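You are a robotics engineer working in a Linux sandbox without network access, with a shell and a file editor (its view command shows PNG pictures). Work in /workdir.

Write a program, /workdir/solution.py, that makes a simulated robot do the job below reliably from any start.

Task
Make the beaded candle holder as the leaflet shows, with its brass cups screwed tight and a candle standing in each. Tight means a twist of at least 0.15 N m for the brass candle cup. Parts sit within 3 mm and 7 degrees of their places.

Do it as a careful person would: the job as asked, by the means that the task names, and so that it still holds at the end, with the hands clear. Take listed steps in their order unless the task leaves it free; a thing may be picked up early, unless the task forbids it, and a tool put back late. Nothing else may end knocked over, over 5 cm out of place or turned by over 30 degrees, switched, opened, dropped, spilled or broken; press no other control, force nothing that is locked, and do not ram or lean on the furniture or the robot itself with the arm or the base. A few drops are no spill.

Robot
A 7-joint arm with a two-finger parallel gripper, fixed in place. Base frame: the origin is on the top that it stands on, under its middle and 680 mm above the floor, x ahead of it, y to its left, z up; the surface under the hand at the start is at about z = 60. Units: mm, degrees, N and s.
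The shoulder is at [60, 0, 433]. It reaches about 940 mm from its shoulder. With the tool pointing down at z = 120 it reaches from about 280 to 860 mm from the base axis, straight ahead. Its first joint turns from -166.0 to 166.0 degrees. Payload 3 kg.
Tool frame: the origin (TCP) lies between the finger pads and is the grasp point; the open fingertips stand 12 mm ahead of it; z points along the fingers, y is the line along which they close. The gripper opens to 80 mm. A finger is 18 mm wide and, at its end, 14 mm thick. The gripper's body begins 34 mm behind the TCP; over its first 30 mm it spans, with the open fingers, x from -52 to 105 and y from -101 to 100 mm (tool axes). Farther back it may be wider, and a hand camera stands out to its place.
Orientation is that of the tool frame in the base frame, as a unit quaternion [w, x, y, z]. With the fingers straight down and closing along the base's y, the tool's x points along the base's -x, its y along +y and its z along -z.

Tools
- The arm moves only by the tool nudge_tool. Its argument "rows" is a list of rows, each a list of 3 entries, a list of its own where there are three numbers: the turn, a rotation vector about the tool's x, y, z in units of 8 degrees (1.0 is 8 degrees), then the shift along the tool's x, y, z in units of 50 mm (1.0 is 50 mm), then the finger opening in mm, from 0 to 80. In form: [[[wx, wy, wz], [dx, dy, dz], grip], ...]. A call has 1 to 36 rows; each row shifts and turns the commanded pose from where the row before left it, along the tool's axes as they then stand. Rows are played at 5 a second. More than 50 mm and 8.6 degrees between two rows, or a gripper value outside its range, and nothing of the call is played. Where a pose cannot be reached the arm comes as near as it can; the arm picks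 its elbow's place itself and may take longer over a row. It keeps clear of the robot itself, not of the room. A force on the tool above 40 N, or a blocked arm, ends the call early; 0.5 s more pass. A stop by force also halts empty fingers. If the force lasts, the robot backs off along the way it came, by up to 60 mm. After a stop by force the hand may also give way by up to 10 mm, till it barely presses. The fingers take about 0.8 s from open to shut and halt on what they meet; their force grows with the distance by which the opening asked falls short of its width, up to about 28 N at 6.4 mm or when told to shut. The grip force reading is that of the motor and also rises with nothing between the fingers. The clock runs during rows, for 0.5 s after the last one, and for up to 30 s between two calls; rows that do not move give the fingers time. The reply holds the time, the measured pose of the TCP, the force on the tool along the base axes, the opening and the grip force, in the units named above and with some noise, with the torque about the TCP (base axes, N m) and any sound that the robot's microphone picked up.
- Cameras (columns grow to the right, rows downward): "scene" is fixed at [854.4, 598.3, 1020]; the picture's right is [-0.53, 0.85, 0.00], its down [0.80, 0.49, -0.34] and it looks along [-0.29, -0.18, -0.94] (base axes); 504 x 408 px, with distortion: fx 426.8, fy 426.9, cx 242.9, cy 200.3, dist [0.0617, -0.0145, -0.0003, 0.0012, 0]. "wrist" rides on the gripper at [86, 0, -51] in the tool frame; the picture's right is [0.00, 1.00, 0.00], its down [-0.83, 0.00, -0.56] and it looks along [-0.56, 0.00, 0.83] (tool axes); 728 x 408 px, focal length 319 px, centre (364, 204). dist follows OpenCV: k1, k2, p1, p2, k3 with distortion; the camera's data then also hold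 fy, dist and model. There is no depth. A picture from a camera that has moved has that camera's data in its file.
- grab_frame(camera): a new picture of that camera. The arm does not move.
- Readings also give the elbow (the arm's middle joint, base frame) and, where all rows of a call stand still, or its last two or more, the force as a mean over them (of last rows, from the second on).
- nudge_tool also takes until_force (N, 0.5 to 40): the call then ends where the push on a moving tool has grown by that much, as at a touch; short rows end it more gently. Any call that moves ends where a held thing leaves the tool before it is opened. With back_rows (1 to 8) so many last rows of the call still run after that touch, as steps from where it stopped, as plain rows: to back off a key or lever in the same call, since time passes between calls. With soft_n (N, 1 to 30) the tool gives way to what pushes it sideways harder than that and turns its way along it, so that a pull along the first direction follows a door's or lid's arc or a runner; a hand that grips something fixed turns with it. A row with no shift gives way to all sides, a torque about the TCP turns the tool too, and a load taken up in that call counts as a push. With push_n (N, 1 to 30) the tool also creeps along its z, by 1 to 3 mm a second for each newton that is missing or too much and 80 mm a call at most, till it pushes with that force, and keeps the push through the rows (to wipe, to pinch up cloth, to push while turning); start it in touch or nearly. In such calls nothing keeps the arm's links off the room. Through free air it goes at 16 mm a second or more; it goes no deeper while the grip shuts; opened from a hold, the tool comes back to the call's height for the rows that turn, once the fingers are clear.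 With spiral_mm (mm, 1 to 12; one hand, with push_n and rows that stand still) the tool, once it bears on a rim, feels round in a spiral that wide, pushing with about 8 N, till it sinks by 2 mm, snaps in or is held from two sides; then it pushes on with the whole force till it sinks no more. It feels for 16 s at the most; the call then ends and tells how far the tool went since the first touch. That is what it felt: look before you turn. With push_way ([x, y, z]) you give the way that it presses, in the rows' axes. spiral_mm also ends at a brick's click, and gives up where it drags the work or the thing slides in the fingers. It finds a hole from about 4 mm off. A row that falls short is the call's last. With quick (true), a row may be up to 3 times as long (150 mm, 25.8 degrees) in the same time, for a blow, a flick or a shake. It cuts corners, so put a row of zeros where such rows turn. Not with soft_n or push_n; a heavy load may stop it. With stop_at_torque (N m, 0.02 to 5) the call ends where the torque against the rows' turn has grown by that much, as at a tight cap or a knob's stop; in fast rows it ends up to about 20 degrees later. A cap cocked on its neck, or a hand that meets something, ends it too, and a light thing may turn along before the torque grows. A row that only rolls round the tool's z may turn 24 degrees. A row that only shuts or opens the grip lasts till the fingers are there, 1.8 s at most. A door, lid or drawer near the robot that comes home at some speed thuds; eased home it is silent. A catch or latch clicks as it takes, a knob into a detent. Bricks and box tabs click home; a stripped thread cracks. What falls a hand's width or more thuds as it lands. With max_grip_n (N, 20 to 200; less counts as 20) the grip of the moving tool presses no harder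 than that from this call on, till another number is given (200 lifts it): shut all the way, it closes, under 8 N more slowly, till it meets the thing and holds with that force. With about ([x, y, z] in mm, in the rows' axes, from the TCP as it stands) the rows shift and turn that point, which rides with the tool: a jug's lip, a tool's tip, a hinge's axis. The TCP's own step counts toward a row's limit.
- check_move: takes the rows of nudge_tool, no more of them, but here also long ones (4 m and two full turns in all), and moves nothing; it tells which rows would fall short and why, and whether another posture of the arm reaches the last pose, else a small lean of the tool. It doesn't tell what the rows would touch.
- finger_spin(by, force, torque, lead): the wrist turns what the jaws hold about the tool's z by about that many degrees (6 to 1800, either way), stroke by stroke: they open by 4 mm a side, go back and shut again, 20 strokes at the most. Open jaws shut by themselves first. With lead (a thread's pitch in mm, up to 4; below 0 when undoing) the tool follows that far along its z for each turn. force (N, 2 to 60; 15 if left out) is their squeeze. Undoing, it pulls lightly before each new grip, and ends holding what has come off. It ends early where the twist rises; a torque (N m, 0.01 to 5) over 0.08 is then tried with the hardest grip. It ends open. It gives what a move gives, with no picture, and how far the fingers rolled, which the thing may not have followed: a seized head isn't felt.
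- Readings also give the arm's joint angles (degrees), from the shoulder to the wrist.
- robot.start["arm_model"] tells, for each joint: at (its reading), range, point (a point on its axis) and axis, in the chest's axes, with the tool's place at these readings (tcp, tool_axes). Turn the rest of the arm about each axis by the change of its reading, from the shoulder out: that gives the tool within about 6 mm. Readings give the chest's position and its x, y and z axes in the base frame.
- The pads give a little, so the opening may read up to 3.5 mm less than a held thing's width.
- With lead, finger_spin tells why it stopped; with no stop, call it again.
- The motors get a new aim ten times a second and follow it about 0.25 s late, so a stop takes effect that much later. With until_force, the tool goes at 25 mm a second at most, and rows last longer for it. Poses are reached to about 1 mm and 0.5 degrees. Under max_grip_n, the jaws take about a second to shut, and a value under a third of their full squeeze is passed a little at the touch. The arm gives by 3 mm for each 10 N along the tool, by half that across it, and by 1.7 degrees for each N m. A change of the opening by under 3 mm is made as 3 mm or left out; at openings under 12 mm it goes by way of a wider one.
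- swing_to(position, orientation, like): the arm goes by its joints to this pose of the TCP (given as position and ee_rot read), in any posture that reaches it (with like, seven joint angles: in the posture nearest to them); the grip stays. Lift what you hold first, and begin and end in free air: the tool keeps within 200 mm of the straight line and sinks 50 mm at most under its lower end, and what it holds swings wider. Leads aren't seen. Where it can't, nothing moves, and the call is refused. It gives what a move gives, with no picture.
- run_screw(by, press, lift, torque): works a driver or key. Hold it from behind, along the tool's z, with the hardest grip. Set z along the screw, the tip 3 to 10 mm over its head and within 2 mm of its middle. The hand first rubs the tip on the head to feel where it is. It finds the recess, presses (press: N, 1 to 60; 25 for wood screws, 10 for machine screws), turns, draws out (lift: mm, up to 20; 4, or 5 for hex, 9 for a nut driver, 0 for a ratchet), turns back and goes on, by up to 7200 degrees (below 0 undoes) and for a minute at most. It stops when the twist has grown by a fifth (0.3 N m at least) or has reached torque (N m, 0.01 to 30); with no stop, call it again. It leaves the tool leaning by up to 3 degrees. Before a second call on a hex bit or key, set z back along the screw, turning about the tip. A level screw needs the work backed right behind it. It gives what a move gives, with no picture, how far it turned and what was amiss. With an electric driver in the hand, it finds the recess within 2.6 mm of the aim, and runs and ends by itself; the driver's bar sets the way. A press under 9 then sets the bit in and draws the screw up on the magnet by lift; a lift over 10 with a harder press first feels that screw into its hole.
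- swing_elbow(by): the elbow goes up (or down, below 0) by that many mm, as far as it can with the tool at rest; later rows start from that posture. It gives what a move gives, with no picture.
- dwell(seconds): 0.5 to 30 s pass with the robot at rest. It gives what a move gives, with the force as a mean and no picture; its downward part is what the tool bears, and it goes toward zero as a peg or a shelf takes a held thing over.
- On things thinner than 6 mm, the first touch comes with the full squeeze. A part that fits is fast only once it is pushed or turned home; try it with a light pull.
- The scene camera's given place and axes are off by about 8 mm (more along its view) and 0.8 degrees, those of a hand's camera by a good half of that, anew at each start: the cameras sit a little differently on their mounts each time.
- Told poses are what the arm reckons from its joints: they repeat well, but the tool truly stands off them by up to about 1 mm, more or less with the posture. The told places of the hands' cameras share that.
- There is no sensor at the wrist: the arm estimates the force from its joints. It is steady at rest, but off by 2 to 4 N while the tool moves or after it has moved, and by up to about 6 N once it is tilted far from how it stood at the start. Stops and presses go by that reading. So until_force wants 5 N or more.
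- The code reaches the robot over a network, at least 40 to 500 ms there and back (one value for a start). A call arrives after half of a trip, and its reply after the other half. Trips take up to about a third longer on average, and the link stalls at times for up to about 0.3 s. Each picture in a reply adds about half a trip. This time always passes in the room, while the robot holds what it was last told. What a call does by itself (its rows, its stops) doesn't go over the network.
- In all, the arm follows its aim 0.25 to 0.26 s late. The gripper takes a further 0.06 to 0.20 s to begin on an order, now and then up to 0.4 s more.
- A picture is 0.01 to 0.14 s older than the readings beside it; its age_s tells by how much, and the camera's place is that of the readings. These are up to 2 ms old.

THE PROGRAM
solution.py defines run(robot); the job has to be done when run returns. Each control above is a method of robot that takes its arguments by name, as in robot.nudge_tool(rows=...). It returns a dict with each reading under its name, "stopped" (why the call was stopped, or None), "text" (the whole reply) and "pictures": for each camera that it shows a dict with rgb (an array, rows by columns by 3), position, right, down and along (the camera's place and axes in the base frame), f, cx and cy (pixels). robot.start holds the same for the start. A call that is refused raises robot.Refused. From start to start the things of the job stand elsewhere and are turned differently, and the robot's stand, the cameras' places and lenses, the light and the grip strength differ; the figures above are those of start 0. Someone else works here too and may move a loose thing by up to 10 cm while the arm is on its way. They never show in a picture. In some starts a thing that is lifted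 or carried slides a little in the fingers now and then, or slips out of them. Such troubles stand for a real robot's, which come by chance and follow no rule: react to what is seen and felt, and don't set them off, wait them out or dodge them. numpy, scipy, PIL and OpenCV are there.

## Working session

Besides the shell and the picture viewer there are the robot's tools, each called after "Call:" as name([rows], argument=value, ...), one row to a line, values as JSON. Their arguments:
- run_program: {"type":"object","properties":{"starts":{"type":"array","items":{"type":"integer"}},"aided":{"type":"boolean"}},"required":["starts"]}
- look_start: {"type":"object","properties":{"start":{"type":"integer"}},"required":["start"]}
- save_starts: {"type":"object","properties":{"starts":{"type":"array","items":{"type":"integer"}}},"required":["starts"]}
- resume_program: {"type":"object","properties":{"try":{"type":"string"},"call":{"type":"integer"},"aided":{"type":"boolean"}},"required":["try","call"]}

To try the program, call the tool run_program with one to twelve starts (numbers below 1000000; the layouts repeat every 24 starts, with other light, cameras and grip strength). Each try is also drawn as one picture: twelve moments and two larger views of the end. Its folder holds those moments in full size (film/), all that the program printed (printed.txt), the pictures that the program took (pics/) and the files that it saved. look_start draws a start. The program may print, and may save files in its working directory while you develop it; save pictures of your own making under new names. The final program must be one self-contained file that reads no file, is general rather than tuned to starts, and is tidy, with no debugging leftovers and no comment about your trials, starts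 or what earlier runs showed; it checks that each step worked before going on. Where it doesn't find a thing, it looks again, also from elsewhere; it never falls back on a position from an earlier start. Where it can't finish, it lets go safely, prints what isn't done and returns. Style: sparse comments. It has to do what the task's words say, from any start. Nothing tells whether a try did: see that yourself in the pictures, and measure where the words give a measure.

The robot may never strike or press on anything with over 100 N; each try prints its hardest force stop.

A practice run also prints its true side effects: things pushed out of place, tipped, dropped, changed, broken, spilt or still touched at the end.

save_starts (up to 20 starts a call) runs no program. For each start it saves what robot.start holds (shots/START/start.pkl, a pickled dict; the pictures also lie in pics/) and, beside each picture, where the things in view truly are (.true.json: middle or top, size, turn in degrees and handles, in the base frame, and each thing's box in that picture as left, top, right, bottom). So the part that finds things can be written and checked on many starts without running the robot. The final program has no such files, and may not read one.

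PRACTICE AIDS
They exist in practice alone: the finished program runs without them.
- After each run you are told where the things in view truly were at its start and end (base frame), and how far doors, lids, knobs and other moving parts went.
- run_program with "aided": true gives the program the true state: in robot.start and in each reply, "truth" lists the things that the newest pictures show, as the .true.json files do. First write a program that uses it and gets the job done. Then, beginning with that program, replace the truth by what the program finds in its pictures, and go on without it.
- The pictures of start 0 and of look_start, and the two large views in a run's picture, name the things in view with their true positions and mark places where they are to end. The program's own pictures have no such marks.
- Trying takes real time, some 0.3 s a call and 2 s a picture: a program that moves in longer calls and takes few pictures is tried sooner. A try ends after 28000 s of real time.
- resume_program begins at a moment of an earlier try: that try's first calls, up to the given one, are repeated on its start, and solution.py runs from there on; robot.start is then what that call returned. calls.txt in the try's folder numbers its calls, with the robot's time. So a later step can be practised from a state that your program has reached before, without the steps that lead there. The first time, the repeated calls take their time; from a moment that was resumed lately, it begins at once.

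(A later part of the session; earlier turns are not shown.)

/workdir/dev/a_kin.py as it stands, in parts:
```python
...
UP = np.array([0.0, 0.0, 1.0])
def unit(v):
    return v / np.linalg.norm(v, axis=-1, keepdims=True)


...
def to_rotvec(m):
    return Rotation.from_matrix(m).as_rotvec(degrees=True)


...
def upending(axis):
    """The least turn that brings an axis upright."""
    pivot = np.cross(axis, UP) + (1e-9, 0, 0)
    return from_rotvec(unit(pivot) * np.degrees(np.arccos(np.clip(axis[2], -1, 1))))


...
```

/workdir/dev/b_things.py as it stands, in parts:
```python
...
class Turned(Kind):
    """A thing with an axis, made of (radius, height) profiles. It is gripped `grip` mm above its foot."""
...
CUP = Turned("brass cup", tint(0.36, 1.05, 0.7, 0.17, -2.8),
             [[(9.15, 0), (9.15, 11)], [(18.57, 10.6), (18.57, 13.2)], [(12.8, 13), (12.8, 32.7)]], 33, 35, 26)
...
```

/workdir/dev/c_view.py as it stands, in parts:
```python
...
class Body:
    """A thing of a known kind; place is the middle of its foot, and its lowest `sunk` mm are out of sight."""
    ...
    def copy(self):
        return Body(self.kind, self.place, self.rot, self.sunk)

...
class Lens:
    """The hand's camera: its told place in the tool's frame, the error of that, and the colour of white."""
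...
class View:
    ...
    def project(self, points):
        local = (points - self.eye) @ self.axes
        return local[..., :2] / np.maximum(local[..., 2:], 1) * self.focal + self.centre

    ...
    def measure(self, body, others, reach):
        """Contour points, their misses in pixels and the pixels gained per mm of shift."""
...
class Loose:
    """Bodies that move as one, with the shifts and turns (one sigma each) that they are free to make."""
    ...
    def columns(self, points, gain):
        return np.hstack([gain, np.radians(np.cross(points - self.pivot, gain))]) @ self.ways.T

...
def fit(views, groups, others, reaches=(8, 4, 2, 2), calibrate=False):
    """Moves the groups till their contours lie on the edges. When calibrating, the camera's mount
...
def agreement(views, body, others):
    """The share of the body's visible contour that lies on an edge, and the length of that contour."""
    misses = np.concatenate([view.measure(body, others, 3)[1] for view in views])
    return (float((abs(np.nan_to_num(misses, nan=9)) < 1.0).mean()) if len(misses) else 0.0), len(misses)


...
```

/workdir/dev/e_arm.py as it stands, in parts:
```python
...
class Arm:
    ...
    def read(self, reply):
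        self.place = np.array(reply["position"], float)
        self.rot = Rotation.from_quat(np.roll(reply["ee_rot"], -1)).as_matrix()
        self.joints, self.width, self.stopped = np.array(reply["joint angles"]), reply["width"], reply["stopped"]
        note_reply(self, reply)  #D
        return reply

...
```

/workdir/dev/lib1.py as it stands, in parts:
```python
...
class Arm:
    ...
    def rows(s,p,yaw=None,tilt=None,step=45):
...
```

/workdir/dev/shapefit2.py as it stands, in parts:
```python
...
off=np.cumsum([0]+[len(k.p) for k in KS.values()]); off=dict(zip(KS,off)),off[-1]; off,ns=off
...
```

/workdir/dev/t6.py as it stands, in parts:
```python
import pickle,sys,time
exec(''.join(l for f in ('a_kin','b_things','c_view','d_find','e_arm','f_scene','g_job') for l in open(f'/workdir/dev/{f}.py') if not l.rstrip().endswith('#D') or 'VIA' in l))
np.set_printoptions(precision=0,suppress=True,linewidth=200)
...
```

Call:
run_program(starts=[25,47,43,41], aided=true)

```text
start 25: the program ran to its end; ended at 490 s after 346 calls; force stops 0; side effects: big bead is still touched; picture: runs/023_start25/film.png
truly, at the start (base frame, mm): teal drum bead middle [332.0, 198.0, 20.0], turned -7.0 degrees; pink saucer bead middle [243.0, 63.0, 16.0], turned -7.0 degrees; wooden ball bead middle [323.0, 126.0, 23.0], turned -7.0 degrees; yellow faceted bead middle [269.0, 278.0, 19.0], turned -7.0 degrees; green saucer bead middle [715.0, 326.0, 16.0], turned 19.0 degrees; wooden ball bead middle [260.0, 206.0, 23.0], turned -7.0 degrees; teal drum bead middle [252.0, 135.0, 20.0], turned -7.0 degrees; pink saucer bead middle [315.0, 55.0, 16.0], turned -7.0 degrees; beeswax candle middle [854.0, 145.0, 51.0], turned 19.0 degrees; beeswax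 candle middle [831.0, 213.0, 51.0], turned 19.0 degrees; beeswax candle middle [807.0, 281.0, 51.0], turned 19.0 degrees; brass candle cup middle [786.0, 122.0, 25.0], turned -71.0 degrees; brass candle cup middle [763.0, 190.0, 25.0], turned -71.0 degrees; brass candle cup middle [739.0, 258.0, 25.0], turned -71.0 degrees; purple drum bead middle [340.0, 269.0, 20.0], turned -7.0 degrees; candle holder leaflet middle [545.0, 505.0, 133.0], turned 0.0 degrees
truly, at the end (base frame, mm): teal drum bead middle [467.0, 230.0, 36.0], turned -82.0 degrees; pink saucer bead middle [243.0, 63.0, 16.0], turned -7.0 degrees; wooden ball bead middle [546.0, 230.0, 39.0], turned 173.0 degrees; yellow faceted bead middle [269.0, 278.0, 19.0], turned -7.0 degrees; green saucer bead middle [715.0, 326.0, 16.0], turned 19.0 degrees; wooden ball bead middle [260.0, 206.0, 23.0], turned -7.0 degrees; teal drum bead middle [622.0, 229.0, 36.0], turned -10.0 degrees; pink saucer bead middle [446.0, 224.0, 420.0], turned 147.0 degrees; beeswax candle middle [854.0, 145.0, 51.0], turned 19.0 degrees; beeswax candle middle [831.0, 213.0, 51.0], turned 19.0 degrees; beeswax candle middle [807.0, 281.0, 51.0], turned 19.0 degrees; brass candle cup middle [786.0, 122.0, 25.0], turned -71.0 degrees; brass candle cup middle [763.0, 190.0, 25.0], turned -71.0 degrees; brass candle cup middle [739.0, 258.0, 25.0], turned -71.0 degrees; terrazzo candle base middle [545.0, 230.0, 64.0], turned 0.0 degrees; purple drum bead middle [340.0, 269.0, 20.0], turned -7.0 degrees
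Not done: there is no clear way

start 47: the program ran to its end; ended at 394 s after 281 calls; force stops 0; side effects: candle cup is still touched; picture: runs/023_start47/film.png
truly, at the start (base frame, mm): teal drum bead middle [293.0, 403.0, 20.0], turned 0.0 degrees; pink saucer bead middle [220.0, 260.0, 16.0], turned 0.0 degrees; wooden ball bead middle [292.0, 331.0, 23.0], turned 0.0 degrees; yellow faceted bead middle [221.0, 476.0, 19.0], turned 0.0 degrees; green saucer bead middle [672.0, 317.0, 16.0], turned -1.0 degrees; wooden ball bead middle [221.0, 404.0, 23.0], turned 0.0 degrees; teal drum bead middle [220.0, 332.0, 20.0], turned 0.0 degrees; pink saucer bead middle [292.0, 259.0, 16.0], turned 0.0 degrees; beeswax candle middle [739.0, 99.0, 51.0], turned -1.0 degrees; beeswax candle middle [741.0, 171.0, 51.0], turned -1.0 degrees; beeswax candle middle [742.0, 243.0, 51.0], turned -1.0 degrees; brass candle cup middle [667.0, 101.0, 25.0], turned -91.0 degrees; brass candle cup middle [669.0, 173.0, 25.0], turned -91.0 degrees; brass candle cup middle [670.0, 245.0, 25.0], turned -91.0 degrees; terrazzo candle base middle [495.0, 280.0, 64.0], turned 0.0 degrees; candle board middle [705.0, 208.0, 12.0], turned -1.0 degrees
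truly, at the end (base frame, mm): teal drum bead middle [384.0, 288.0, 36.0], turned 159.0 degrees; pink saucer bead middle [540.0, 295.0, 56.0], turned -25.0 degrees; wooden ball bead middle [462.0, 291.0, 107.0], turned 166.0 degrees; yellow faceted bead middle [462.0, 292.0, 65.0], turned 164.0 degrees; green saucer bead middle [461.0, 291.0, 84.0], turned 68.0 degrees; wooden ball bead middle [462.0, 291.0, 39.0], turned 164.0 degrees; teal drum bead middle [540.0, 295.0, 36.0], turned -74.0 degrees; pink saucer bead middle [384.0, 286.0, 56.0], turned 4.0 degrees; beeswax candle middle [739.0, 99.0, 51.0], turned -1.0 degrees; beeswax candle middle [741.0, 171.0, 51.0], turned -1.0 degrees; beeswax candle middle [742.0, 243.0, 51.0], turned -1.0 degrees; brass candle cup middle [667.0, 101.0, 25.0], turned -91.0 degrees; brass candle cup middle [669.0, 173.0, 25.0], turned -91.0 degrees; brass candle cup middle [384.0, 287.0, 396.0], turned -96.0 degrees; terrazzo candle base middle [462.0, 291.0, 64.0], turned 3.0 degrees; bead board middle [256.0, 367.0, 7.0], turned 0.0 degrees
Not done: there is no clear way

start 43: the program ran to its end; ended at 1068 s after 537 calls; force stops 0; side effects: candle cup is still touched; picture: runs/023_start43/film.png
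truly, at the start (base frame, mm): teal drum bead middle [706.0, 209.0, 80.0], turned 120.0 degrees; pink saucer bead middle [867.0, 220.0, 76.0], turned 120.0 degrees; wooden ball bead middle [768.0, 246.0, 83.0], turned 120.0 degrees; yellow faceted bead middle [680.0, 111.0, 79.0], turned 120.0 degrees; green saucer bead middle [345.0, 436.0, 76.0], turned 122.0 degrees; wooden ball bead middle [742.0, 147.0, 83.0], turned 120.0 degrees; teal drum bead middle [804.0, 184.0, 80.0], turned 120.0 degrees; pink saucer bead middle [830.0, 282.0, 76.0], turned 120.0 degrees; beeswax candle middle [491.0, 611.0, 111.0], turned 122.0 degrees; beeswax candle middle [430.0, 573.0, 111.0], turned 122.0 degrees; beeswax candle middle [369.0, 535.0, 111.0], turned 122.0 degrees; brass candle cup middle [529.0, 549.0, 85.0], turned 32.0 degrees; brass candle cup middle [468.0, 512.0, 85.0], turned 32.0 degrees; brass candle cup middle [406.0, 474.0, 85.0], turned 32.0 degrees; orange faceted bead middle [307.0, 498.0, 79.0], turned 122.0 degrees; candle holder leaflet middle [389.0, 170.0, 193.0], turned 135.0 degrees
truly, at the end (base frame, mm): pink saucer bead middle [573.0, 378.0, 115.0], turned 10.0 degrees; wooden ball bead middle [641.0, 342.0, 99.0], turned -26.0 degrees; yellow faceted bead middle [641.0, 342.0, 125.0], turned 177.0 degrees; green saucer bead middle [641.0, 342.0, 144.0], turned 105.0 degrees; wooden ball bead middle [641.0, 342.0, 167.0], turned 127.0 degrees; pink saucer bead middle [710.0, 306.0, 115.0], turned -24.0 degrees; beeswax candle middle [491.0, 610.0, 111.0], turned 122.0 degrees; beeswax candle middle [430.0, 573.0, 111.0], turned 122.0 degrees; beeswax candle middle [369.0, 535.0, 111.0], turned 122.0 degrees; brass candle cup middle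 [641.0, 342.0, 212.0], turned 109.0 degrees; brass candle cup middle [572.0, 378.0, 140.0], turned -84.0 degrees; brass candle cup middle [711.0, 306.0, 140.0], turned -57.0 degrees; terrazzo candle base middle [642.0, 342.0, 124.0], turned 152.0 degrees; bead board middle [755.0, 196.0, 67.0], turned 120.0 degrees; candle holder leaflet middle [389.0, 170.0, 193.0], turned 135.0 degrees; candle board middle [418.0, 523.0, 72.0], turned 122.0 degrees
Not done: the base is not in its place

start 41: the program ran to its end; ended at 957 s after 484 calls; force stops 0; side effects: candle cup is still touched; picture: runs/023_start41/film.png
truly, at the start (base frame, mm): teal drum bead middle [428.0, 108.0, 20.0], turned -2.0 degrees; pink saucer bead middle [350.0, -34.0, 16.0], turned -2.0 degrees; wooden ball bead middle [425.0, 36.0, 23.0], turned -2.0 degrees; green saucer bead middle [769.0, 203.0, 16.0], turned 11.0 degrees; teal drum bead middle [353.0, 38.0, 20.0], turned -2.0 degrees; pink saucer bead middle [422.0, -36.0, 16.0], turned -2.0 degrees; beeswax candle middle [882.0, 5.0, 51.0], turned 11.0 degrees; beeswax candle middle [868.0, 76.0, 51.0], turned 11.0 degrees; beeswax candle middle [854.0, 146.0, 51.0], turned 11.0 degrees; brass candle cup middle [812.0, -9.0, 25.0], turned -79.0 degrees; brass candle cup middle [798.0, 62.0, 25.0], turned -79.0 degrees; brass candle cup middle [783.0, 132.0, 25.0], turned -79.0 degrees; purple drum bead middle [430.0, 180.0, 20.0], turned -2.0 degrees; bead board middle [390.0, 73.0, 7.0], turned -2.0 degrees; terrazzo candle base middle [595.0, 180.0, 64.0], turned 0.0 degrees; blank type spacer middle [203.0, 90.0, 14.0], turned 0.0 degrees
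truly, at the end (base frame, mm): teal drum bead middle [504.0, 181.0, 35.0], turned 72.0 degrees; pink saucer bead middle [659.0, 180.0, 56.0], turned 24.0 degrees; wooden ball bead middle [581.0, 180.0, 39.0], turned 15.0 degrees; yellow faceted bead middle [581.0, 180.0, 65.0], turned 151.0 degrees; green saucer bead middle [581.0, 180.0, 84.0], turned 135.0 degrees; wooden ball bead middle [582.0, 180.0, 107.0], turned 172.0 degrees; teal drum bead middle [659.0, 180.0, 36.0], turned 14.0 degrees; pink saucer bead middle [503.0, 180.0, 55.0], turned -4.0 degrees; beeswax candle middle [882.0, 5.0, 51.0], turned 11.0 degrees; beeswax candle middle [868.0, 76.0, 51.0], turned 11.0 degrees; beeswax candle middle [854.0, 146.0, 51.0], turned 11.0 degrees; brass candle cup middle [531.0, 119.0, 17.0], turned -60.0 degrees; brass candle cup middle [661.0, 180.0, 92.0], turned 16.0 degrees; brass candle cup middle [503.0, 181.0, 80.0], turned 161.0 degrees; terrazzo candle base middle [581.0, 180.0, 64.0], turned 0.0 degrees; orange faceted bead middle [839.0, 217.0, 19.0], turned 11.0 degrees
Not done: the base is not in its place
```

```bash
cd /workdir; for s in 25 47; do echo "== $s"; grep -v "VIA" runs/023_start$s/log.txt | awk '/LOST/{n++} n<2' | tail -22 | cut -c1-220; done
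```

```text
== 25
 188 p21     POSTURE [19.6, -7.7, 1.8, 126.1, 20.0, 78.6, 44.3] [ 25.5  -7.7  -3.9 126.1  19.3  78.3  45. ]
 196 p21     REFUSED [ 19.6  -7.7   1.8 126.1  20.   78.6  44.3] [ 60.   26.6  -7.  138.3 118.6 -25.  -37.8]
 202 p21     REFUSED [  32.5  -26.8   -1.9  153.4  -18.8   31.2 -145.2] [ 51.1  42.2  -2.4 119.5 118.9 -26.5 -43.3]
 202 p21     REFUSED [  32.5  -26.8   -1.9  153.4  -18.8   31.2 -145.2] [ 52.   32.9  -2.1 127.8 120.6 -27.7 -44.4]
 202 p21     REFUSED [  32.5  -26.8   -1.9  153.4  -18.8   31.2 -145.2] [ 60.8  19.   -6.1 144.4 120.7 -27.  -39.1]
 202 p21  LOST there is no clear way
 207 p21    travel [500.2 249.4 262.6] yaw -151 tilt -15 height 262 [  30.1    5.7   -0.6  146.1    0.1   13.2 -180. ]
 208 p22     POSTURE [30.5, 3.5, -2.1, 141.2, -18.6, 44.2, -46.6] [ 22.9   3.5   5.7 141.1 -19.3  44.5 -46. ]
 212 p22    travel [467.5 191.6 262.6] yaw 89 tilt -15 height 262 [ 22.9   3.5   5.7 141.1 -19.3  44.5 -46. ]
 216 p23    travel [433.8 248.9 262.6] yaw -31 tilt -15 height 262 [ 34.8   3.3  -4.5 141.3  19.2  44.5  46. ]
 218 p24      follow board 0.49 [ 2.  -0.2  0. ]
 218 p24     REFUSED [ 31.8   3.3  -1.5 141.3  18.7  44.5  46.3] [ 51.1  42.2  -2.4 119.5 118.9 -26.5 -43.3]
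 218 p24     REFUSED [ 31.8   3.3  -1.5 141.3  18.7  44.5  46.3] [ 52.   32.9  -2.1 127.8 120.6 -27.7 -44.4]
 218 p24     REFUSED [ 31.8   3.3  -1.5 141.3  18.7  44.5  46.3] [ 60.8  19.   -6.2 144.4 120.7 -27.  -39.1]
 222 p24     REFUSED [ 29.  -16.7   0.4 136.4   0.2  60.6  59.3] [ 51.1  42.2  -2.4 119.5 118.9 -26.5 -43.3]
 222 p24     REFUSED [ 29.  -16.7   0.4 136.4   0.2  60.6  59.3] [ 52.   32.9  -2.1 127.8 120.6 -27.7 -44.4]
 222 p24     REFUSED [ 29.  -16.7   0.4 136.4   0.2  60.6  59.3] [ 60.8  19.   -6.2 144.4 120.7 -27.  -39.1]
 224 p24     REFUSED [ 28.9 -16.7   0.5 136.5   0.2  60.4  59.9] [ 51.1  42.2  -2.4 119.5 118.9 -26.5 -43.3]
 224 p24     REFUSED [ 28.9 -16.7   0.5 136.5   0.2  60.4  59.9] [ 52.   32.9  -2.1 127.8 120.6 -27.7 -44.4]
 224 p24     REFUSED [ 28.9 -16.7   0.5 136.5   0.2  60.4  59.9] [ 60.8  19.   -6.2 144.4 120.7 -27.  -39.1]
 227 p24     REFUSED [ 28.6  -7.6  -6.9 125.9  19.   78.5  45.2] [ 60.   26.6  -7.  138.3 118.6 -25.  -37.8]
 229 p24     REFUSED [ 21.5  -7.7  -0.1 126.1  19.9  78.5  44.9] [ 60.   26.6  -7.  138.3 118.6 -25.  -37.8]
== 47
 312 p36    travel [416.5 280.  124.2] yaw -60 tilt -0 height 178 [ 37.9  23.8   0.2 143.9   0.1  12.3  98. ]
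 315 p37   aim base [ 0.3 -0.1 -0.3] part [-0.3  0.1 -0.9] [ 0.   3.7 -0. ] shows [8.5 9.3] w 26.5 drift [-0.1 -0.2 -0.3] true [-0.4  0.4 -0.8] tilt 1
 320 p37   put (0, 0) sunk 0.8 of 8.0 [-0.4  0.7] [0.  0.5] stopped F [-1.7, 0.1, -0.6]
 322 p38   aim base [-7.5  1.9 -0.3] part [ 0.9 -0.2  0.4] [ 0.2  7.  -0.1] shows [8.2 7.4] w 26.5 drift [-0.1  0.   0. ] true [ 0.2  0.5 -0.4] tilt 4
 325 p38   put (0, 0) sunk 1.2 of 8.0 [ 0.2 -0.2] [ 0.3 -1. ] stopped F [-0.6, 0.3, 0.4]
 328 p39   aim base [-7.8  2.  -0.6] part [ 1.2 -0.1  0.6] [ 0.4  6.2 -0.1] shows [8.6 5.5] w 26.5 drift [-0.2  0.3  0.4] true [-0.   0.3  0. ] tilt 5
 333 p39   put (1.2, 0) sunk 1.4 of 8.0 [-0.1 -0.4] [-0.1 -0.3] stopped F [-0.4, -0.7, -0.2]
 336 p40   aim base [-4.7  1.2 -0.5] part [ 1.1 -0.1 -0. ] [ 0.6  5.6 -0.2] shows [8.5 5.8] w 26.5 drift [0.  0.3 0.1] true [-0.4  0.8 -0.7] tilt 4
 341 p40   put (-1.2, 0) sunk 1.4 of 8.0 [-0.4 -1. ] [-0.  -1.8] stopped F [-0.8, -0.6, 0.9]
 344 p41   aim base [-6.4  3.2 -0.5] part [ 1.1 -0.1 -0.1] [ 0.6  5.4 -0.3] shows [8.3 5.4] w 26.3 drift [-0.2 -0.1 -0.1] true [-1.1  0.8 -0.5] tilt 4
 348 p41   put (0, 1.2) sunk 0.2 of 8.0 [-0.  0.] [-0.  -0.2] stopped F [0.5, -0.7, 1.3]
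 351 p42   aim base [-1.   2.2 -0.4] part [1.2 0.2 1.2] [ 0.1  4.3 -0. ] shows [5.1 6.4] w 25.5 drift [0.1 0.  0. ] true [-0.9  0.6 -0.8] tilt 2
 354 p42   put (0, -1.2) sunk 0.4 of 8.0 [0.1 0.1] [-0.1  0.5] stopped F [1.4, 0.9, 0.1]
 357 p43   aim base [-3.4  0.4 -0.4] part [1.  0.  1.1] [-0.   3.4  0.1] shows [4.6 6.3] w 25.5 drift [ 0.8 -0.4 -0.3] true [-1.3  1.3 -0.6] tilt 2
 360 p43   put (2.4, 0) sunk 1.5 of 8.0 [-0.1  0.1] [-0.7  1.1] stopped F [0.7, 3.2, 1.8]
 363 p44   aim base [-1.7 -0.5 -0.1] part [ 1.2 -0.1 -0.4] [ 0.2  4.7 -0.1] shows [4.6 6.9] w 25.5 drift [ 0.   0.  -0.1] true [-0.8  0.8 -0.3] tilt 3
 366 p44   put (-2.4, 0) sunk 1.0 of 8.0 [-0.  0.] [ 0.3 -0.6] stopped F [0.4, -0.4, 2.5]
 370 p44     REFUSED [127.2  58.2 -61.8 138.4  27.8  38.3 102.7] [  53.4  -20.1  -33.1  136.3  -12.4   61.3 -197. ]
 371 p44     REFUSED [132.4  55.2 -69.4 140.2  24.4  42.3 101.7] [  53.4  -20.1  -33.1  136.3  -12.4   61.3 -197. ]
 373 p44     REFUSED [137.3  52.2 -76.9 141.2  19.8  46.2 101.5] [  53.4  -20.1  -33.1  136.3  -12.4   61.3 -197. ]
 373 p44     REFUSED [137.3  52.2 -76.9 141.2  19.8  46.2 101.5] [  55.1  -33.8  -40.5  152.5  -17.    32.9 -197. ]
 373 p44  LOST there is no clear way
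```

```bash
cd /workdir; for s in 43 41; do echo "== $s"; grep -v "travel" runs/023_start$s/log.txt | awk '/brass cup 0/{n=1} n' | head -48 | cut -c1-200; done
```

```text
== 43
 282 p35  brass cup 0
 282 p35   choose cost 0.0
 289 p36   pre [-1.3 -0.1  0. ] shows 0.75 true [ 0.8 -0.1  0.2] tilt 0 drift [ 0.  -0.1  0. ]
 293 p36   grip 25.9 [-0.  -0.1  0.1]
 299 p37   aim base [ 0.3 -0.1 -0.4] part [ 0.   0.1 -0.6] [-0.1  2.2  0. ] shows [9.8 8. ] w 25.9 drift [-0.1 -0.1  0.2] true [ 0.  -0.5 -0.4] tilt 0
 303 p37   put (0, 0) sunk 1.6 of 8.0 [-0.6  0.1] [-0.5  0.2] stopped F [0.5, -0.8, 0.6]
 306 p38   aim base [ 0.8 -0.6  0.3] part [0.6 0.  0.3] [-0.   7.7  0. ] shows [2.9 7.2] w 25.6 drift [ 0.2 -0.3 -0.2] true [ 0.1 -0.8 -0.9] tilt 6
 306 p38  LOST the base is not in its place
 320 p41      follow base 0.12 [0.3 2.1 0. ]
 320 p41     rematch base 0.75 [ 60. -20.  -0.] 17.258476288691895
 320 p41      follow board 0.48 [-0.  -0.6  0. ]
 326 p42   aim base [-0.   0.3 -0.3] part [-0.9 -0.8  0.4] [ 0.1  5.1 -0.1] shows [9.3 2.8] w 25.5 drift [ 0.2 -0.1  0.3] true [-6.1 -2.5 -0.7] tilt 29
 329 p42   put (0, 0) sunk 3.1 of 8.0 [-0. -0.] [0.4 0.2] stopped F [1.4, 1.0, 0.2]
 332 p43   seen 0.07 [-0.   0.   9.1] true [-158.2  -94.3  -71.9] tilt 106
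 332 p43  LOST the brass cup is not on its rod
 351 p46      follow board 0.43 [-2.8  2.3  0. ]
 351 p46     search brass cup 10 best 0.87 [554.4 211.7  77.4] [-8.9 -3.9 -2.4] true [ 0.6  0.3 -0.4] tilt 106
 370 p49     search brass cup 1 best 0.90 [555.  211.5  77.5] [-8.8 -3.8 -2.7] true [ 0.   0.5 -0.5] tilt 106
 370 p49   choose cost 0.0
 377 p50   pre [ 1.2 -1.9  0. ] shows 0.70 true [0.1 0.6 0.2] tilt 0 drift [0. 0. 0.]
 381 p50   grip 26.6 [ 0.  -0.2  0.2]
 388 p51   aim base [-0.2 -0.  -0.3] part [-1.   0.2 -0.6] [-0.1  3.6  0. ] shows [8.1 9.8] w 26.6 drift [-0.3 -0.1  0. ] true [-0.1 -0.5 -1. ] tilt 0
 391 p51   put (0, 0) sunk 1.7 of 8.0 [-0.   0.3] [ 0.4 -0.4] stopped F [-0.5, -1.3, 1.2]
 394 p52   seen 0.77 [0.2 0.1 5. ] true [-0.7 -0.  -0.7] tilt 0
 465 p52  spin 1100 990.0 None [712.3 305.6 158.5] 41.5
 522 p52  spin 530 530.0 None [710.9 304.7 157.8] 41.2
 534 p52  spin 200 2.0 the twist at the wrist rose to the torque asked for [710.9 304.8 157.6] 40.9
 537 p53   seen 0.83 [0.1 0.1 0.8] true [ 0.  -0.3 -0.6] tilt 0
 537 p53  brass cup 2
 537 p53   choose cost 3.9
 544 p54   pre [ 0.4 -0.6  0. ] shows 0.78 true [ 0.5 -0.4  0.2] tilt 0 drift [ 0.   0.  -0.1]
 548 p54   grip 26.7 [-0.3 -0.3  0.3]
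 553 p55   aim base [ 0.4  0.3 -0.2] part [-0.2 -0.  -0.9] [ 0.1  3.8 -0. ] shows [9.7 9.6] w 26.7 drift [ 0.   0.  -0.2] true [-0.6 -0.4 -1.4] tilt 1
 556 p55   put (0, 0) sunk 1.7 of 8.0 [ 0.2 -0.3] [ 0.2 -0.3] stopped F [-0.6, -0.5, 1.3]
 559 p56   seen 0.86 [ 0.2 -0.   5. ] true [-0.4  0.5 -0.7] tilt 0
 630 p56  spin 1100 1010.0 None [573.  377.1 158.6] 41.9
 689 p56  spin 510 510.0 None [572.8 377.3 158.4] 41.9
 722 p56  spin 200 124.0 the twist at the wrist rose to the torque asked for [572.3 377.3 158.9] 40.8
 724 p57   seen 0.67 [-0.1  0.1  0.4] true [-0.4 -0.1 -0.1] tilt 0
 724 p57  brass cup 1
 724 p57   choose cost 53.4
 733 p58   pre [-0.3 -0.1  0. ] shows 0.75 true [ 0.3  0.7 -0.5] tilt 106 drift [0. 0. 0.]
 737 p58   grip 26.6 [0.1 0.5 0.3]
 750 p59   aim base [-0.1  0.5 -0.4] part [ 0.1 -0.   0.1] [-0.  -0.1 -0. ] shows [ 0. 10.] w 26.6 drift [-0.3  0.2 -0.1] true [ 0.1  0.5 -0.9] tilt 1
 750 p59  LOST the base is not in its place
 751 p59     VIA 0 -149.54704012186482
 770 p62      follow board 0.53 [ 1.5 -0.4  0. ]
 772 p62     REFUSED [30.5 28.9 -0.7 92.7 14.5 66.7 52.6] [  13.8   32.7    2.6  116.3  121.    83.  -155.6]
== 41
 328 p35  brass cup 0
 328 p35   choose cost 0.0
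 336 p36   pre [0.8 0.7 0. ] shows 0.62 true [ 0.1 -1.2 -0.1] tilt 0 drift [0. 0. 0.]
 341 p36   grip 26.0 [-0.2  0.2  0.7]
 350 p37   aim base [-0.5  0.1 -0.5] part [ 0.1  0.2 -0.3] [0.  3.7 0. ] shows [7.3 9.3] w 26.0 drift [-0.4  0.5  0.4] true [ 1.3 -0.1 -0.8] tilt 0
 353 p37   put (0, 0) sunk 1.3 of 8.0 [-0.  -0.1] [-0.2 -0.6] stopped F [-1.8, 1.0, 0.2]
 356 p38   aim base [-3.4  0.9  0.8] part [-0.4 -0.1  0.4] [ 0.  -0.7  0. ] shows [4.1 9.5] w 25.6 drift [ 0.  -0.3 -0.1] true [ 0.5  0.1 -1.3] tilt 6
 361 p38   put (0, 0) sunk 2.1 of 8.0 [ 0.2 -0.2] [-0.1  0.4] stopped F [-0.8, -0.4, 0.7]
 365 p39      follow base 0.26 [-2.4 -2.2  0. ]
 365 p39  LOST the base is not in its place
 382 p42      follow board 0.53 [-0.   0.1  0. ]
 391 p43     POSTURE [30.6, 5.8, -9.8, 138.1, -17.0, 44.8, -47.7] [ 24.6   5.8  -3.7 138.  -18.   45.1 -47. ]
 396 p44     POSTURE [25.2, 5.7, -2.8, 138.1, 18.8, 45.1, 46.5] [ 18.5   5.8   3.9 138.   18.   45.1  47. ]
 401 p45   seen 0.03 [-0.1 -0.1 20.9] true [ 20.5 -59.2 -84. ] tilt 51
 401 p45  LOST the brass cup is not on its rod
 423 p48     search brass cup 10 best 0.80 [531.5 119.2  17.5] [8.  0.4 6. ] true [-0.5 -0.2 -0.5] tilt 51
 445 p51     search brass cup 1 best 0.74 [531.5 119.   17.6] [7.9 0.6 6.1] true [-0.5 -0.  -0.6] tilt 51
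 445 p51   choose cost 0.1
 455 p52   pre [0.3 0.3 0. ] shows 0.67 true [ 0.7 -0.6 -0.1] tilt 0 drift [0. 0. 0.]
 460 p52   grip 26.4 [ 0.6 -0.1  0.4]
 468 p53   aim base [-0.7 -0.1 -0.3] part [-1.1  0.1 -0.6] [ 0.1  3.6 -0. ] shows [9.9 8.7] w 26.4 drift [ 0.  -0.1  0.2] true [ 0.6 -0.4 -1.2] tilt 0
 473 p53   put (0, 0) sunk 1.4 of 8.0 [-0.5  0.2] [-0.3  0.8] stopped F [-0.9, 0.5, 0.6]
 476 p54   aim base [-5.7  1.8  1.5] part [-0.4  0.4  0.7] [-0.2 -1.1  0. ] shows [8.1 8.1] w 26.8 drift [0. 0. 0.] true [ 0.9 -0.9 -1.3] tilt 6
 482 p54   put (0, 0) sunk 2.7 of 8.0 [0.  0.3] [0.6 0.1] stopped F [0.4, -0.7, -2.1]
 486 p55   seen 0.06 [-0.   0.  10.8] true [ 29.  -62.6 -74. ] tilt 51
 486 p55  LOST the brass cup is not on its rod
 504 p58     search brass cup 10 best 0.92 [535.3 282.1  18.2] [-1.  -7.7  6.3] true [ 0.7  0.9 -1.2] tilt 51
 526 p61     search brass cup 1 best 0.75 [535.4 282.3  17.8] [-1.2 -7.9  6.1] true [ 0.6  0.7 -0.8] tilt 51
 526 p61   choose cost 0.0
 533 p62   pre [1.4 0.3 0. ] shows 0.80 true [ 0.5 -1.2 -0.1] tilt 0 drift [0. 0. 0.]
 538 p62   grip 25.6 [ 0.7  0.1 -0. ]
 550 p63   aim base [ 0.7  0.  -0.2] part [-0.8  0.1 -0.5] [-0.   4.1 -0. ] shows [7.6 8.7] w 25.6 drift [-0.2 -0.1  0.2] true [ 0.6 -0.2 -1.3] tilt 1
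 553 p63   put (0, 0) sunk 1.8 of 8.0 [-0.2  0.1] [-0.6  0.3] stopped F [-0.8, 3.2, 1.7]
 557 p64   seen 0.57 [-0.   0.   5.9] true [-0.2 -0.7 -2. ] tilt 0
 629 p64  spin 1100 1100.0 None [502.2 182.3  99.1] 40.8
 665 p64  spin 420 335.0 the twist at the wrist rose to the torque asked for [503.3 181.2  97.8] 40.8
 668 p65   seen 0.80 [0.2 0.1 1.6] true [ 0.4 -0.1 -1.8] tilt 0
 668 p65  brass cup 2
 668 p65   choose cost 5.3
 676 p66      follow brass cup 0.52 [0.8 0.5 0. ]
 676 p66   pre [0.4 0.6 0. ] shows 0.52 true [ 0.2  0.1 -0.8] tilt 51 drift [ 0.  -0.1  0. ]
 680 p66   grip 36.4 [ 0.1 -0.1  0.6]
 682 p66  LOST the brass cup was not caught
 704 p69      follow board 0.36 [-3.3 -1.2 -0. ]
 704 p69   choose cost 5.3
 711 p70   pre [0.3 0.4 0. ] shows 0.55 true [ 0.3  0.3 -0.8] tilt 51 drift [0. 0. 0.]
 716 p70   grip 26.8 [ 0.2 -0.7  0.1]
 728 p71   aim base [ 0.5 -0.1 -0.9] part [ 3.6 -0.2  0.1] [ 0.2 -1.3 -0.2] shows [1.8 6.7] w 26.8 drift [ 0.  -0.1  0.3] true [-0.6 -0.7 -0.6] tilt 2
```

```bash
cd /workdir; cat > dev/off.py <<'EOF'
import pickle,glob,sys,time,json
exec(''.join(l for f in ('a_kin','b_things','c_view','d_find','e_arm','f_scene') for l in open(f'/workdir/dev/{f}.py') if not l.rstrip().endswith('#D')))
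np.set_printoptions(precision=2,suppress=True,linewidth=200)
def load(f,load=None,lens=None):
    d=pickle.load(open(f,'rb')); pic=dict(d['pic']); pic['rgb']=cv2.imread(f[:-4]+'.png')[...,::-1]
    if lens is None:
        lens=Lens(pic,d['p'],d['R']); lens.mount=d['mount']; lens.white=d['white']
    v=View(pic,lens,d['p'],d['R'],d['w'],load); v.name=f; v.d=d; v.raw=pic['rgb']; return v
def draw(v,bodies,others,z=2,box=None):
    im=cv2.resize(np.ascontiguousarray(v.raw[...,::-1]),None,fx=z,fy=z,interpolation=cv2.INTER_CUBIC)
    for b in bodies:
        P,m,g=v.measure(b,others,3)
        for p,e in zip(v.project(P),m): cv2.circle(im,tuple(np.round((p*z+(z-1)/2)*8).astype(int)),9,(255,0,0) if abs(e)<1 else (0,0,255),-1,cv2.LINE_AA,3)
    return im if box is None else im[box[1]*z:box[3]*z,box[0]*z:box[2]*z]
def truth(v,name,near):
    return min((t for t in v.d['truth'] if name in t['name']),key=lambda t:np.linalg.norm(np.subtract(t['centre'],near)))
EOF
cat > /tmp/t.py <<'EOF'
exec(open('/workdir/dev/off.py').read())
ims=[]
for f in ['023_start43/v051','023_start41/v053','023_start47/v037']:
    v=load(f'runs/{f}.pkl'); t=truth(v,'cup',v.d['p']); c=Body(CUP,np.array(t['centre'])-(0,0,16.5)); print(t['centre'],t['size'],v.d['p'],(c.place-v.d['p'])@v.d['R'])
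    c=Body(CUP,v.d['p']-35*UP)
    ims.append(draw(v,[c],[],4,(290,110,440,290)))
cv2.imwrite('v/a.png',np.hstack(ims))
EOF
python3 /tmp/t.py
```

```text
[714.0, 306.0, 166.0] [38.0, 38.0, 33.0] [712.9 306.3 185.1] [-1.17 -0.37 35.6 ]
[511.0, 179.0, 106.0] [38.0, 38.0, 33.0] [510.8 179.  125.5] [-0.06 -0.16 36.  ]
[416.0, 280.0, 106.0] [38.0, 38.0, 33.0] [416.1 280.  124.4] [-0.01 -0.05 34.9 ]
```

View /workdir/v/a.png

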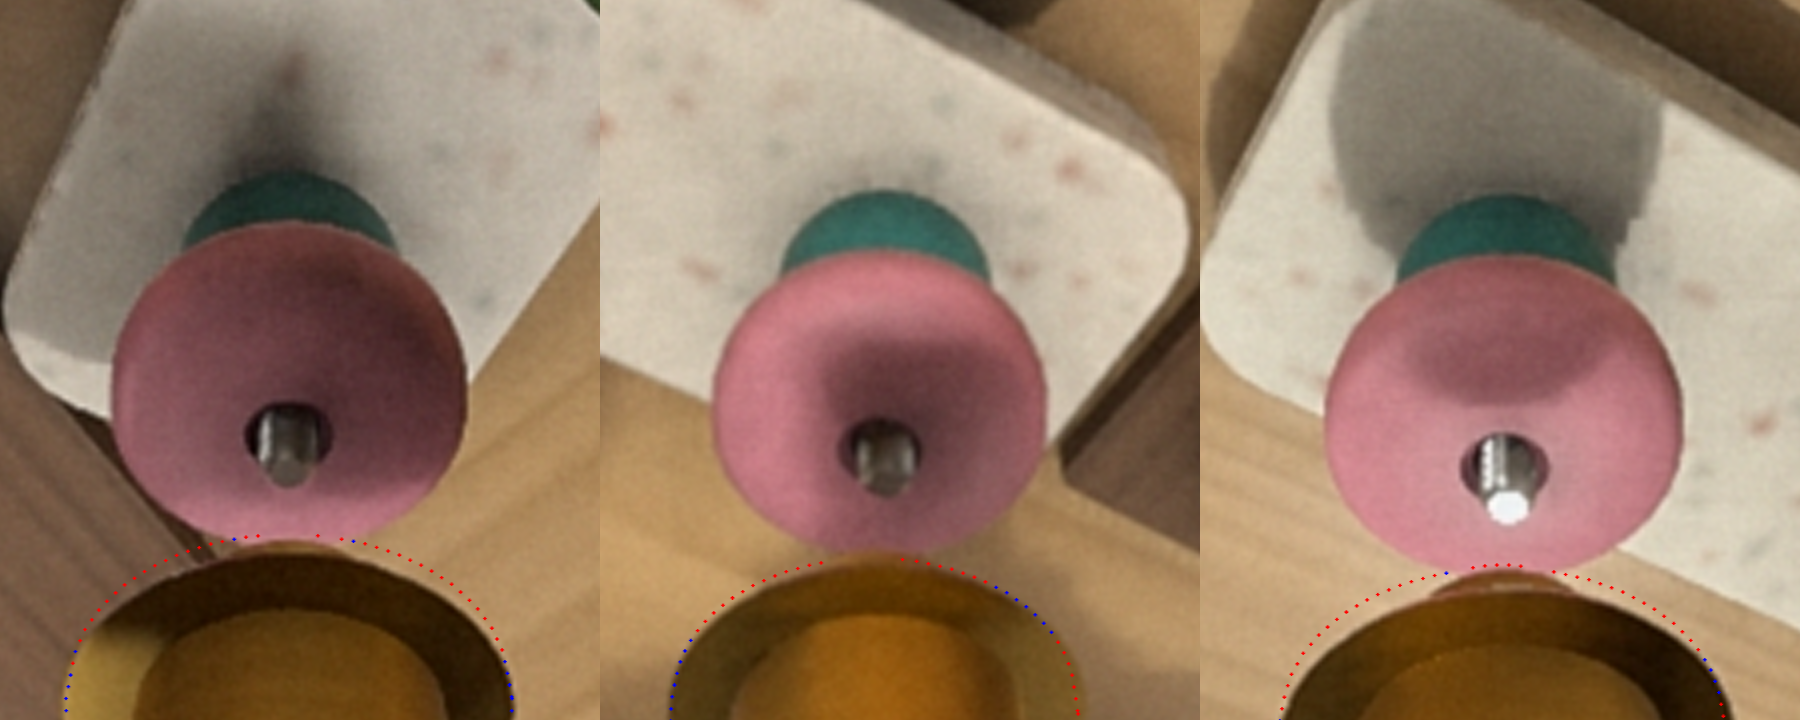

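```bash
cd /workdir; cat > /tmp/t.py <<'EOF'
exec(open('/workdir/dev/off.py').read())
ims=[]
for f in ['023_start43/v051','023_start47/v037','023_start43/v059']:
    v=load(f'runs/{f}.pkl'); ims.append(draw(v,[],[],3,(280,228,450,398)))
row=[]
for f in ['023_start43/v047','023_start43/v048','023_start43/v058']:
    v=load(f'runs/{f}.pkl'); c=v.project(np.array([555,211.5,77.5])).astype(int); r=42 if '58' not in f else 70
    row.append(cv2.resize(draw(v,[],[],6,(c[0]-r,c[1]-r,c[0]+r,c[1]+r)),(510,510)))
cv2.imwrite('v/a.png',np.vstack([np.hstack(ims),np.hstack(row)]))
EOF
python3 /tmp/t.py; sed -n 1,59p dev/shapefit2.py | head -30
```

```text
import sys; sys.path.insert(0,'dev')
from shapefit import *
S={}
for s in (0,1,2,3,7,9,10,12,13,19,20,22,15):
    lens=Lens(); lens.white=np.ones(3)*200
    if s==15:
        V=[load(f,lens) for f in sorted(glob.glob('runs/005_start15/[bc]*.pkl')+glob.glob('runs/004_start15/[bc]*.pkl'))]; T={}
        for v in V:
            for t in v.d['truth'] or []: T[(t['name'],tuple(t['centre']))]=t
        import os; os.makedirs('runs/016_start15',exist_ok=True); pickle.dump(list(T.values()),open('runs/016_start15/truth.pkl','wb')); lens.mount[:]=[-3.15,-1.9,-.3,-.5,-.68,-.48]
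        for v in V: v.refresh()
    else: V=[load(f,lens) for f in sorted(glob.glob(f'runs/016_start{s}/[tcb]*[0-9].pkl'))]
    B=world(s); base=[b for b in B if b.kind.name=='base'][0]
    rods=[Body(KS['rod'],base.at((x,0,z))) for x,z in((-78,70),(0,128),(78,70),(0,82))]
    O=[b for b in B if b.kind.name!='leaflet']+rods
    G=[resting([b]+(rods[:3] if b is base else [])) for b in B]
    G0=[g for g in G if g.bodies[0].kind.name!='leaflet']
    dz=fit(V[-4:],G0,O,(10,6,3),True); dz+=fit(V,G0,O,(6,4,2),True)
    for g in G:
        if g not in G0: g.move(np.zeros(3),dz); fit(V,[g],O)
    S[s]=[V,G,O,dz]
off=np.cumsum([0]+[len(k.p) for k in KS.values()]); off=dict(zip(KS,off)),off[-1]; off,ns=off
p0=np.concatenate([k.p for k in KS.values()])
for it in range(5):
    H=np.eye(ns)/4; bb=(p0-np.concatenate([k.p for k in KS.values()]))/4; keep={}
    pert={n:[k.f(k.p+.1*np.eye(len(k.p))[j]) for j in range(len(k.p))] for n,k in KS.items()}
    for s,(V,G,O,dz) in S.items():
        st=np.cumsum([0]+[len(g.ways) for g in G]); n=st[-1]; extra=np.r_[.6,5,5,5,1,1,1,np.full(3*len(V),.3)]; m=n+len(extra); R=[];M=[]
        for vi,v in enumerate(V):
            for gi,g in enumerate(G):
```

View /workdir/v/a.png

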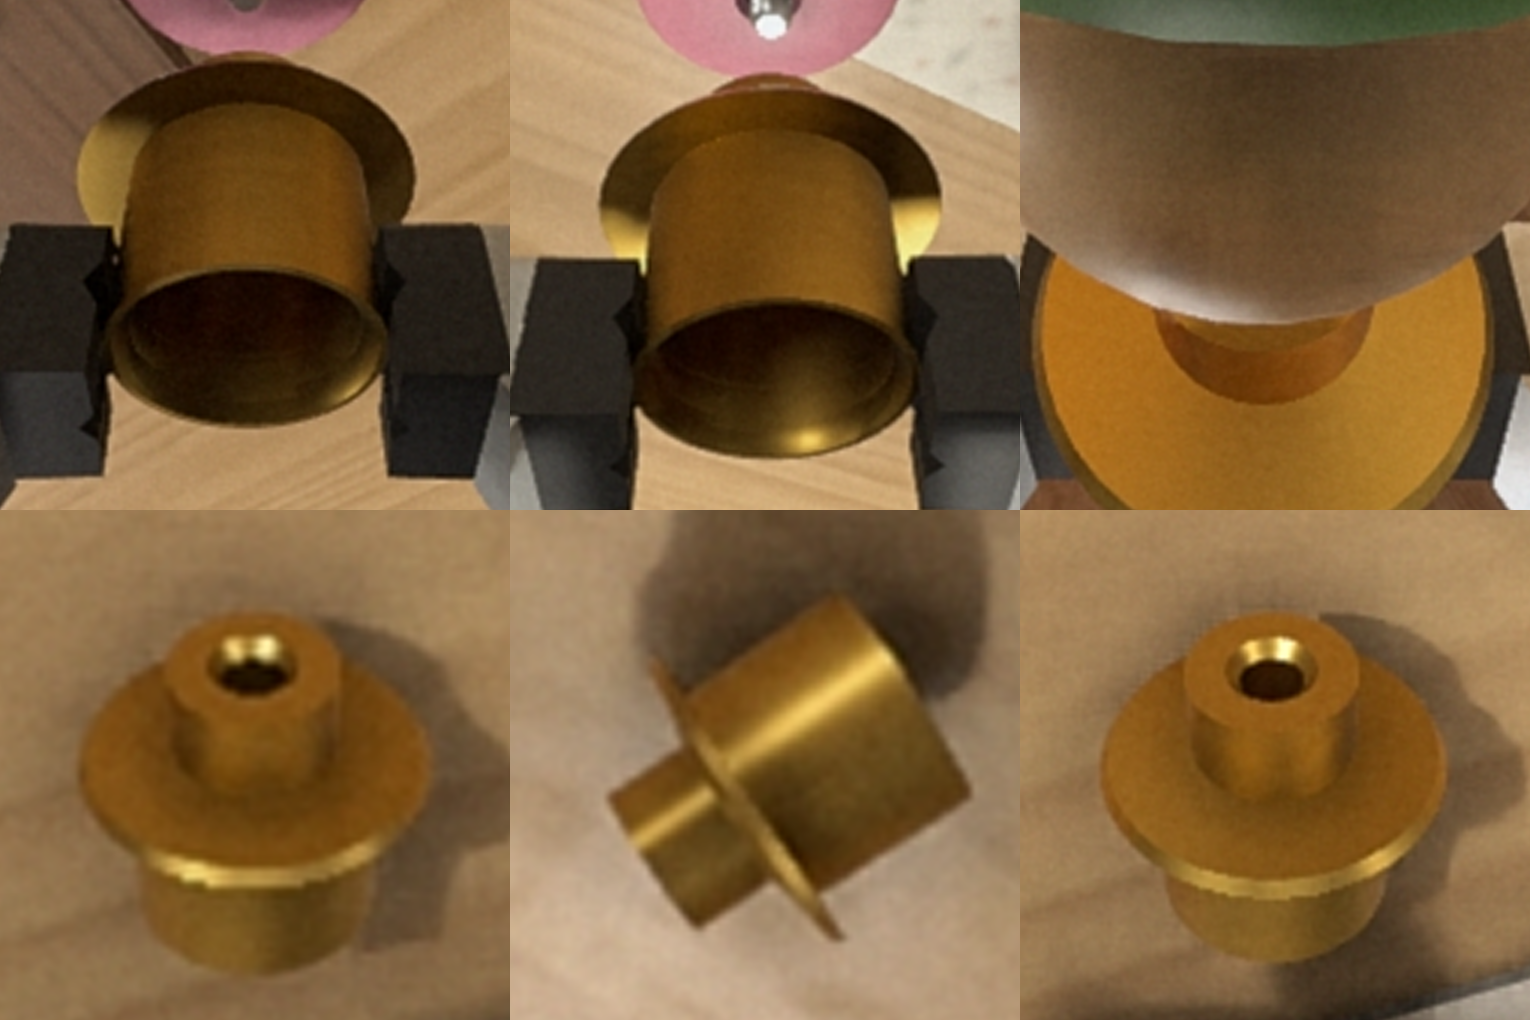

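```bash
cd /workdir; cat > dev/t7.py <<'EOF'
exec(open('/workdir/dev/off.py').read())
def mk(p): return Turned("brass cup",CUP.likeness,[[(p[0],0),(p[0],p[2]+.5)],[(p[1],p[2]),(p[3],p[4])],[(p[5],p[4]-1),(p[5],p[6])]],33,35,26)
p=np.array([8.7,17.5,11,19,13,13,33.]); K=mk(p); sets=[]
for run,ids,c,ax in [('023_start43',(47,48,49,58),(555,211.5,77.5),(-8.8,-3.8,-2.7)),('023_start41',(49,50,51),(531.5,119,17.6),(7.9,.6,6.1)),('023_start41',(59,60,61,66,70),(535.4,282.3,17.8),(-1.2,-7.9,6.1))]:
    V=[load(f'runs/{run}/v{i:03d}.pkl') for i in ids]; R=upending(unit(np.array(ax))).T
    if run=='023_start41' and 59 in ids: V=V[:3]
    b=Body(K,np.array(c)-R[:,2]*16.5,R); sets.append((V,b,lambda b:Loose([b],np.diag([3,3,3]),list(4*b.rot.T[:2]))))
for run,i in [('023_start43',37),('023_start43',51),('023_start43',55),('023_start41',37),('023_start41',53),('023_start41',63),('023_start47',37)]:
    v=load(f'runs/{run}/v{i:03d}.pkl'); b=Body(K,v.d['p']-35.5*UP); sets.append(([v],b,lambda b:Loose([b],np.diag([2,2,2]),[(.2,0,0),(0,.2,0)])))
for it in range(8):
    H=np.eye(7)/1; g=np.zeros(7); K=mk(p)
    for V,b,mg in sets:
        b.kind=K; fit(V,[mg(b)],[],(5,3,2,2) if it==0 else (2,)); rows=[];M=[]
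        for v in V:
            P,m,gain=v.measure(b,[],2); ok=~np.isnan(m); P,m,gain=P[ok],m[ok],gain[ok]
            loc=(P-b.place)@b.rot; r=np.hypot(*loc[:,:2].T); z=loc[:,2]; rad=unit(loc*(1,1,0))@b.rot.T; gr=(gain*rad).sum(1); gz=gain@b.rot[:,2]
            J=np.zeros((len(P),7)); foot=r<p[0]+.3; sau=r>p[5]+1; soc=~foot&~sau; t=np.clip((z-p[2])/(p[4]-p[2]),0,1)
            J[:,0]=foot*gr; J[:,1]=sau*gr*(1-t); J[:,2]=sau*gz*(1-t); J[:,3]=sau*gr*t; J[:,4]=sau*gz*t; J[:,5]=soc*gr; J[:,6]=soc*gz*(z>p[6]-.1)
            rows.append(np.hstack([J,mg(b).columns(P,gain)])); M.append(m)
        A=np.vstack(rows); M=np.concatenate(M); w=.16/(1+(M/.7)**2); F=A.T*w@A; f=A.T@(w*M); D=np.linalg.inv(F[7:,7:]+np.eye(len(F)-7))
        H+=F[:7,:7]-F[:7,7:]@D@F[7:,:7]; g+=f[:7]-F[:7,7:]@D@f[7:]
    p=p+np.linalg.solve(H,g); print(p)
for V,b,mg in sets:
    b.kind=mk(p); t=truth(V[0],'cup',b.middle); a=agreement(V,b,[])
    if len(V)==1:
        x,y,z=V[0].d['R'].T; c=b.copy(); fit(V,[Loose([c],[2*x,.7*y,2*z],[4*y,x,z])],[],(6,3,2)); print('free tilt',to_rotvec(c.rot)@V[0].d['R'],(c.middle-b.middle)@V[0].d['R'],end=' ')
    print(a,t['centre']-b.middle)
EOF
python3 dev/t7.py
```

```text
[ 8.7  17.41 11.07 18.84 12.98 13.04 32.95]
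[ 8.73 17.32 11.07 18.75 12.99 13.06 32.9 ]
[ 8.72 17.29 11.08 18.71 12.97 13.07 32.84]
[ 8.71 17.24 11.08 18.68 12.96 13.06 32.8 ]
[ 8.72 17.22 11.05 18.66 12.94 13.06 32.76]
[ 8.72 17.24 11.07 18.65 12.93 13.06 32.72]
[ 8.72 17.24 11.08 18.65 12.93 13.06 32.71]
[ 8.73 17.25 11.09 18.65 12.92 13.06 32.7 ]
(0.8929765886287625, 299) [ 0.89  0.27 -1.81]
(0.848314606741573, 178) [-0.69  0.31 -0.46]
(0.8715083798882681, 179) [-0.14  0.43 -0.35]
free tilt [-0.09 -0.53  0.01] [ 0.01 -0.   -0.04] (0.9024390243902439, 82) [-0.03 -0.17 -1.01]
free tilt [-0.05  0.05  0.  ] [ 0.02 -0.01 -0.02] (1.0, 81) [ 1.33 -0.34 -1.12]
free tilt [0.18 0.02 0.  ] [ 0.02  0.   -0.03] (1.0, 82) [ 0.86  0.03 -1.5 ]
free tilt [ 0.05  0.2  -0.  ] [ 0.07  0.01 -0.06] (0.8846153846153846, 78) [-1.16 -0.32 -1.13]
free tilt [ 0.22  0.23 -0.  ] [ 0.06 -0.   -0.05] (0.9473684210526315, 76) [-0.57  2.14 -2.24]
free tilt [ 0.17  0.73 -0.02] [ 0.15  0.   -0.12] (0.9342105263157895, 76) [-1.58 -0.48 -1.8 ]
free tilt [0.2  0.19 0.01] [ 0.05 -0.   -0.05] (0.9764705882352941, 85) [-0.05 -1.1  -1.2 ]
```

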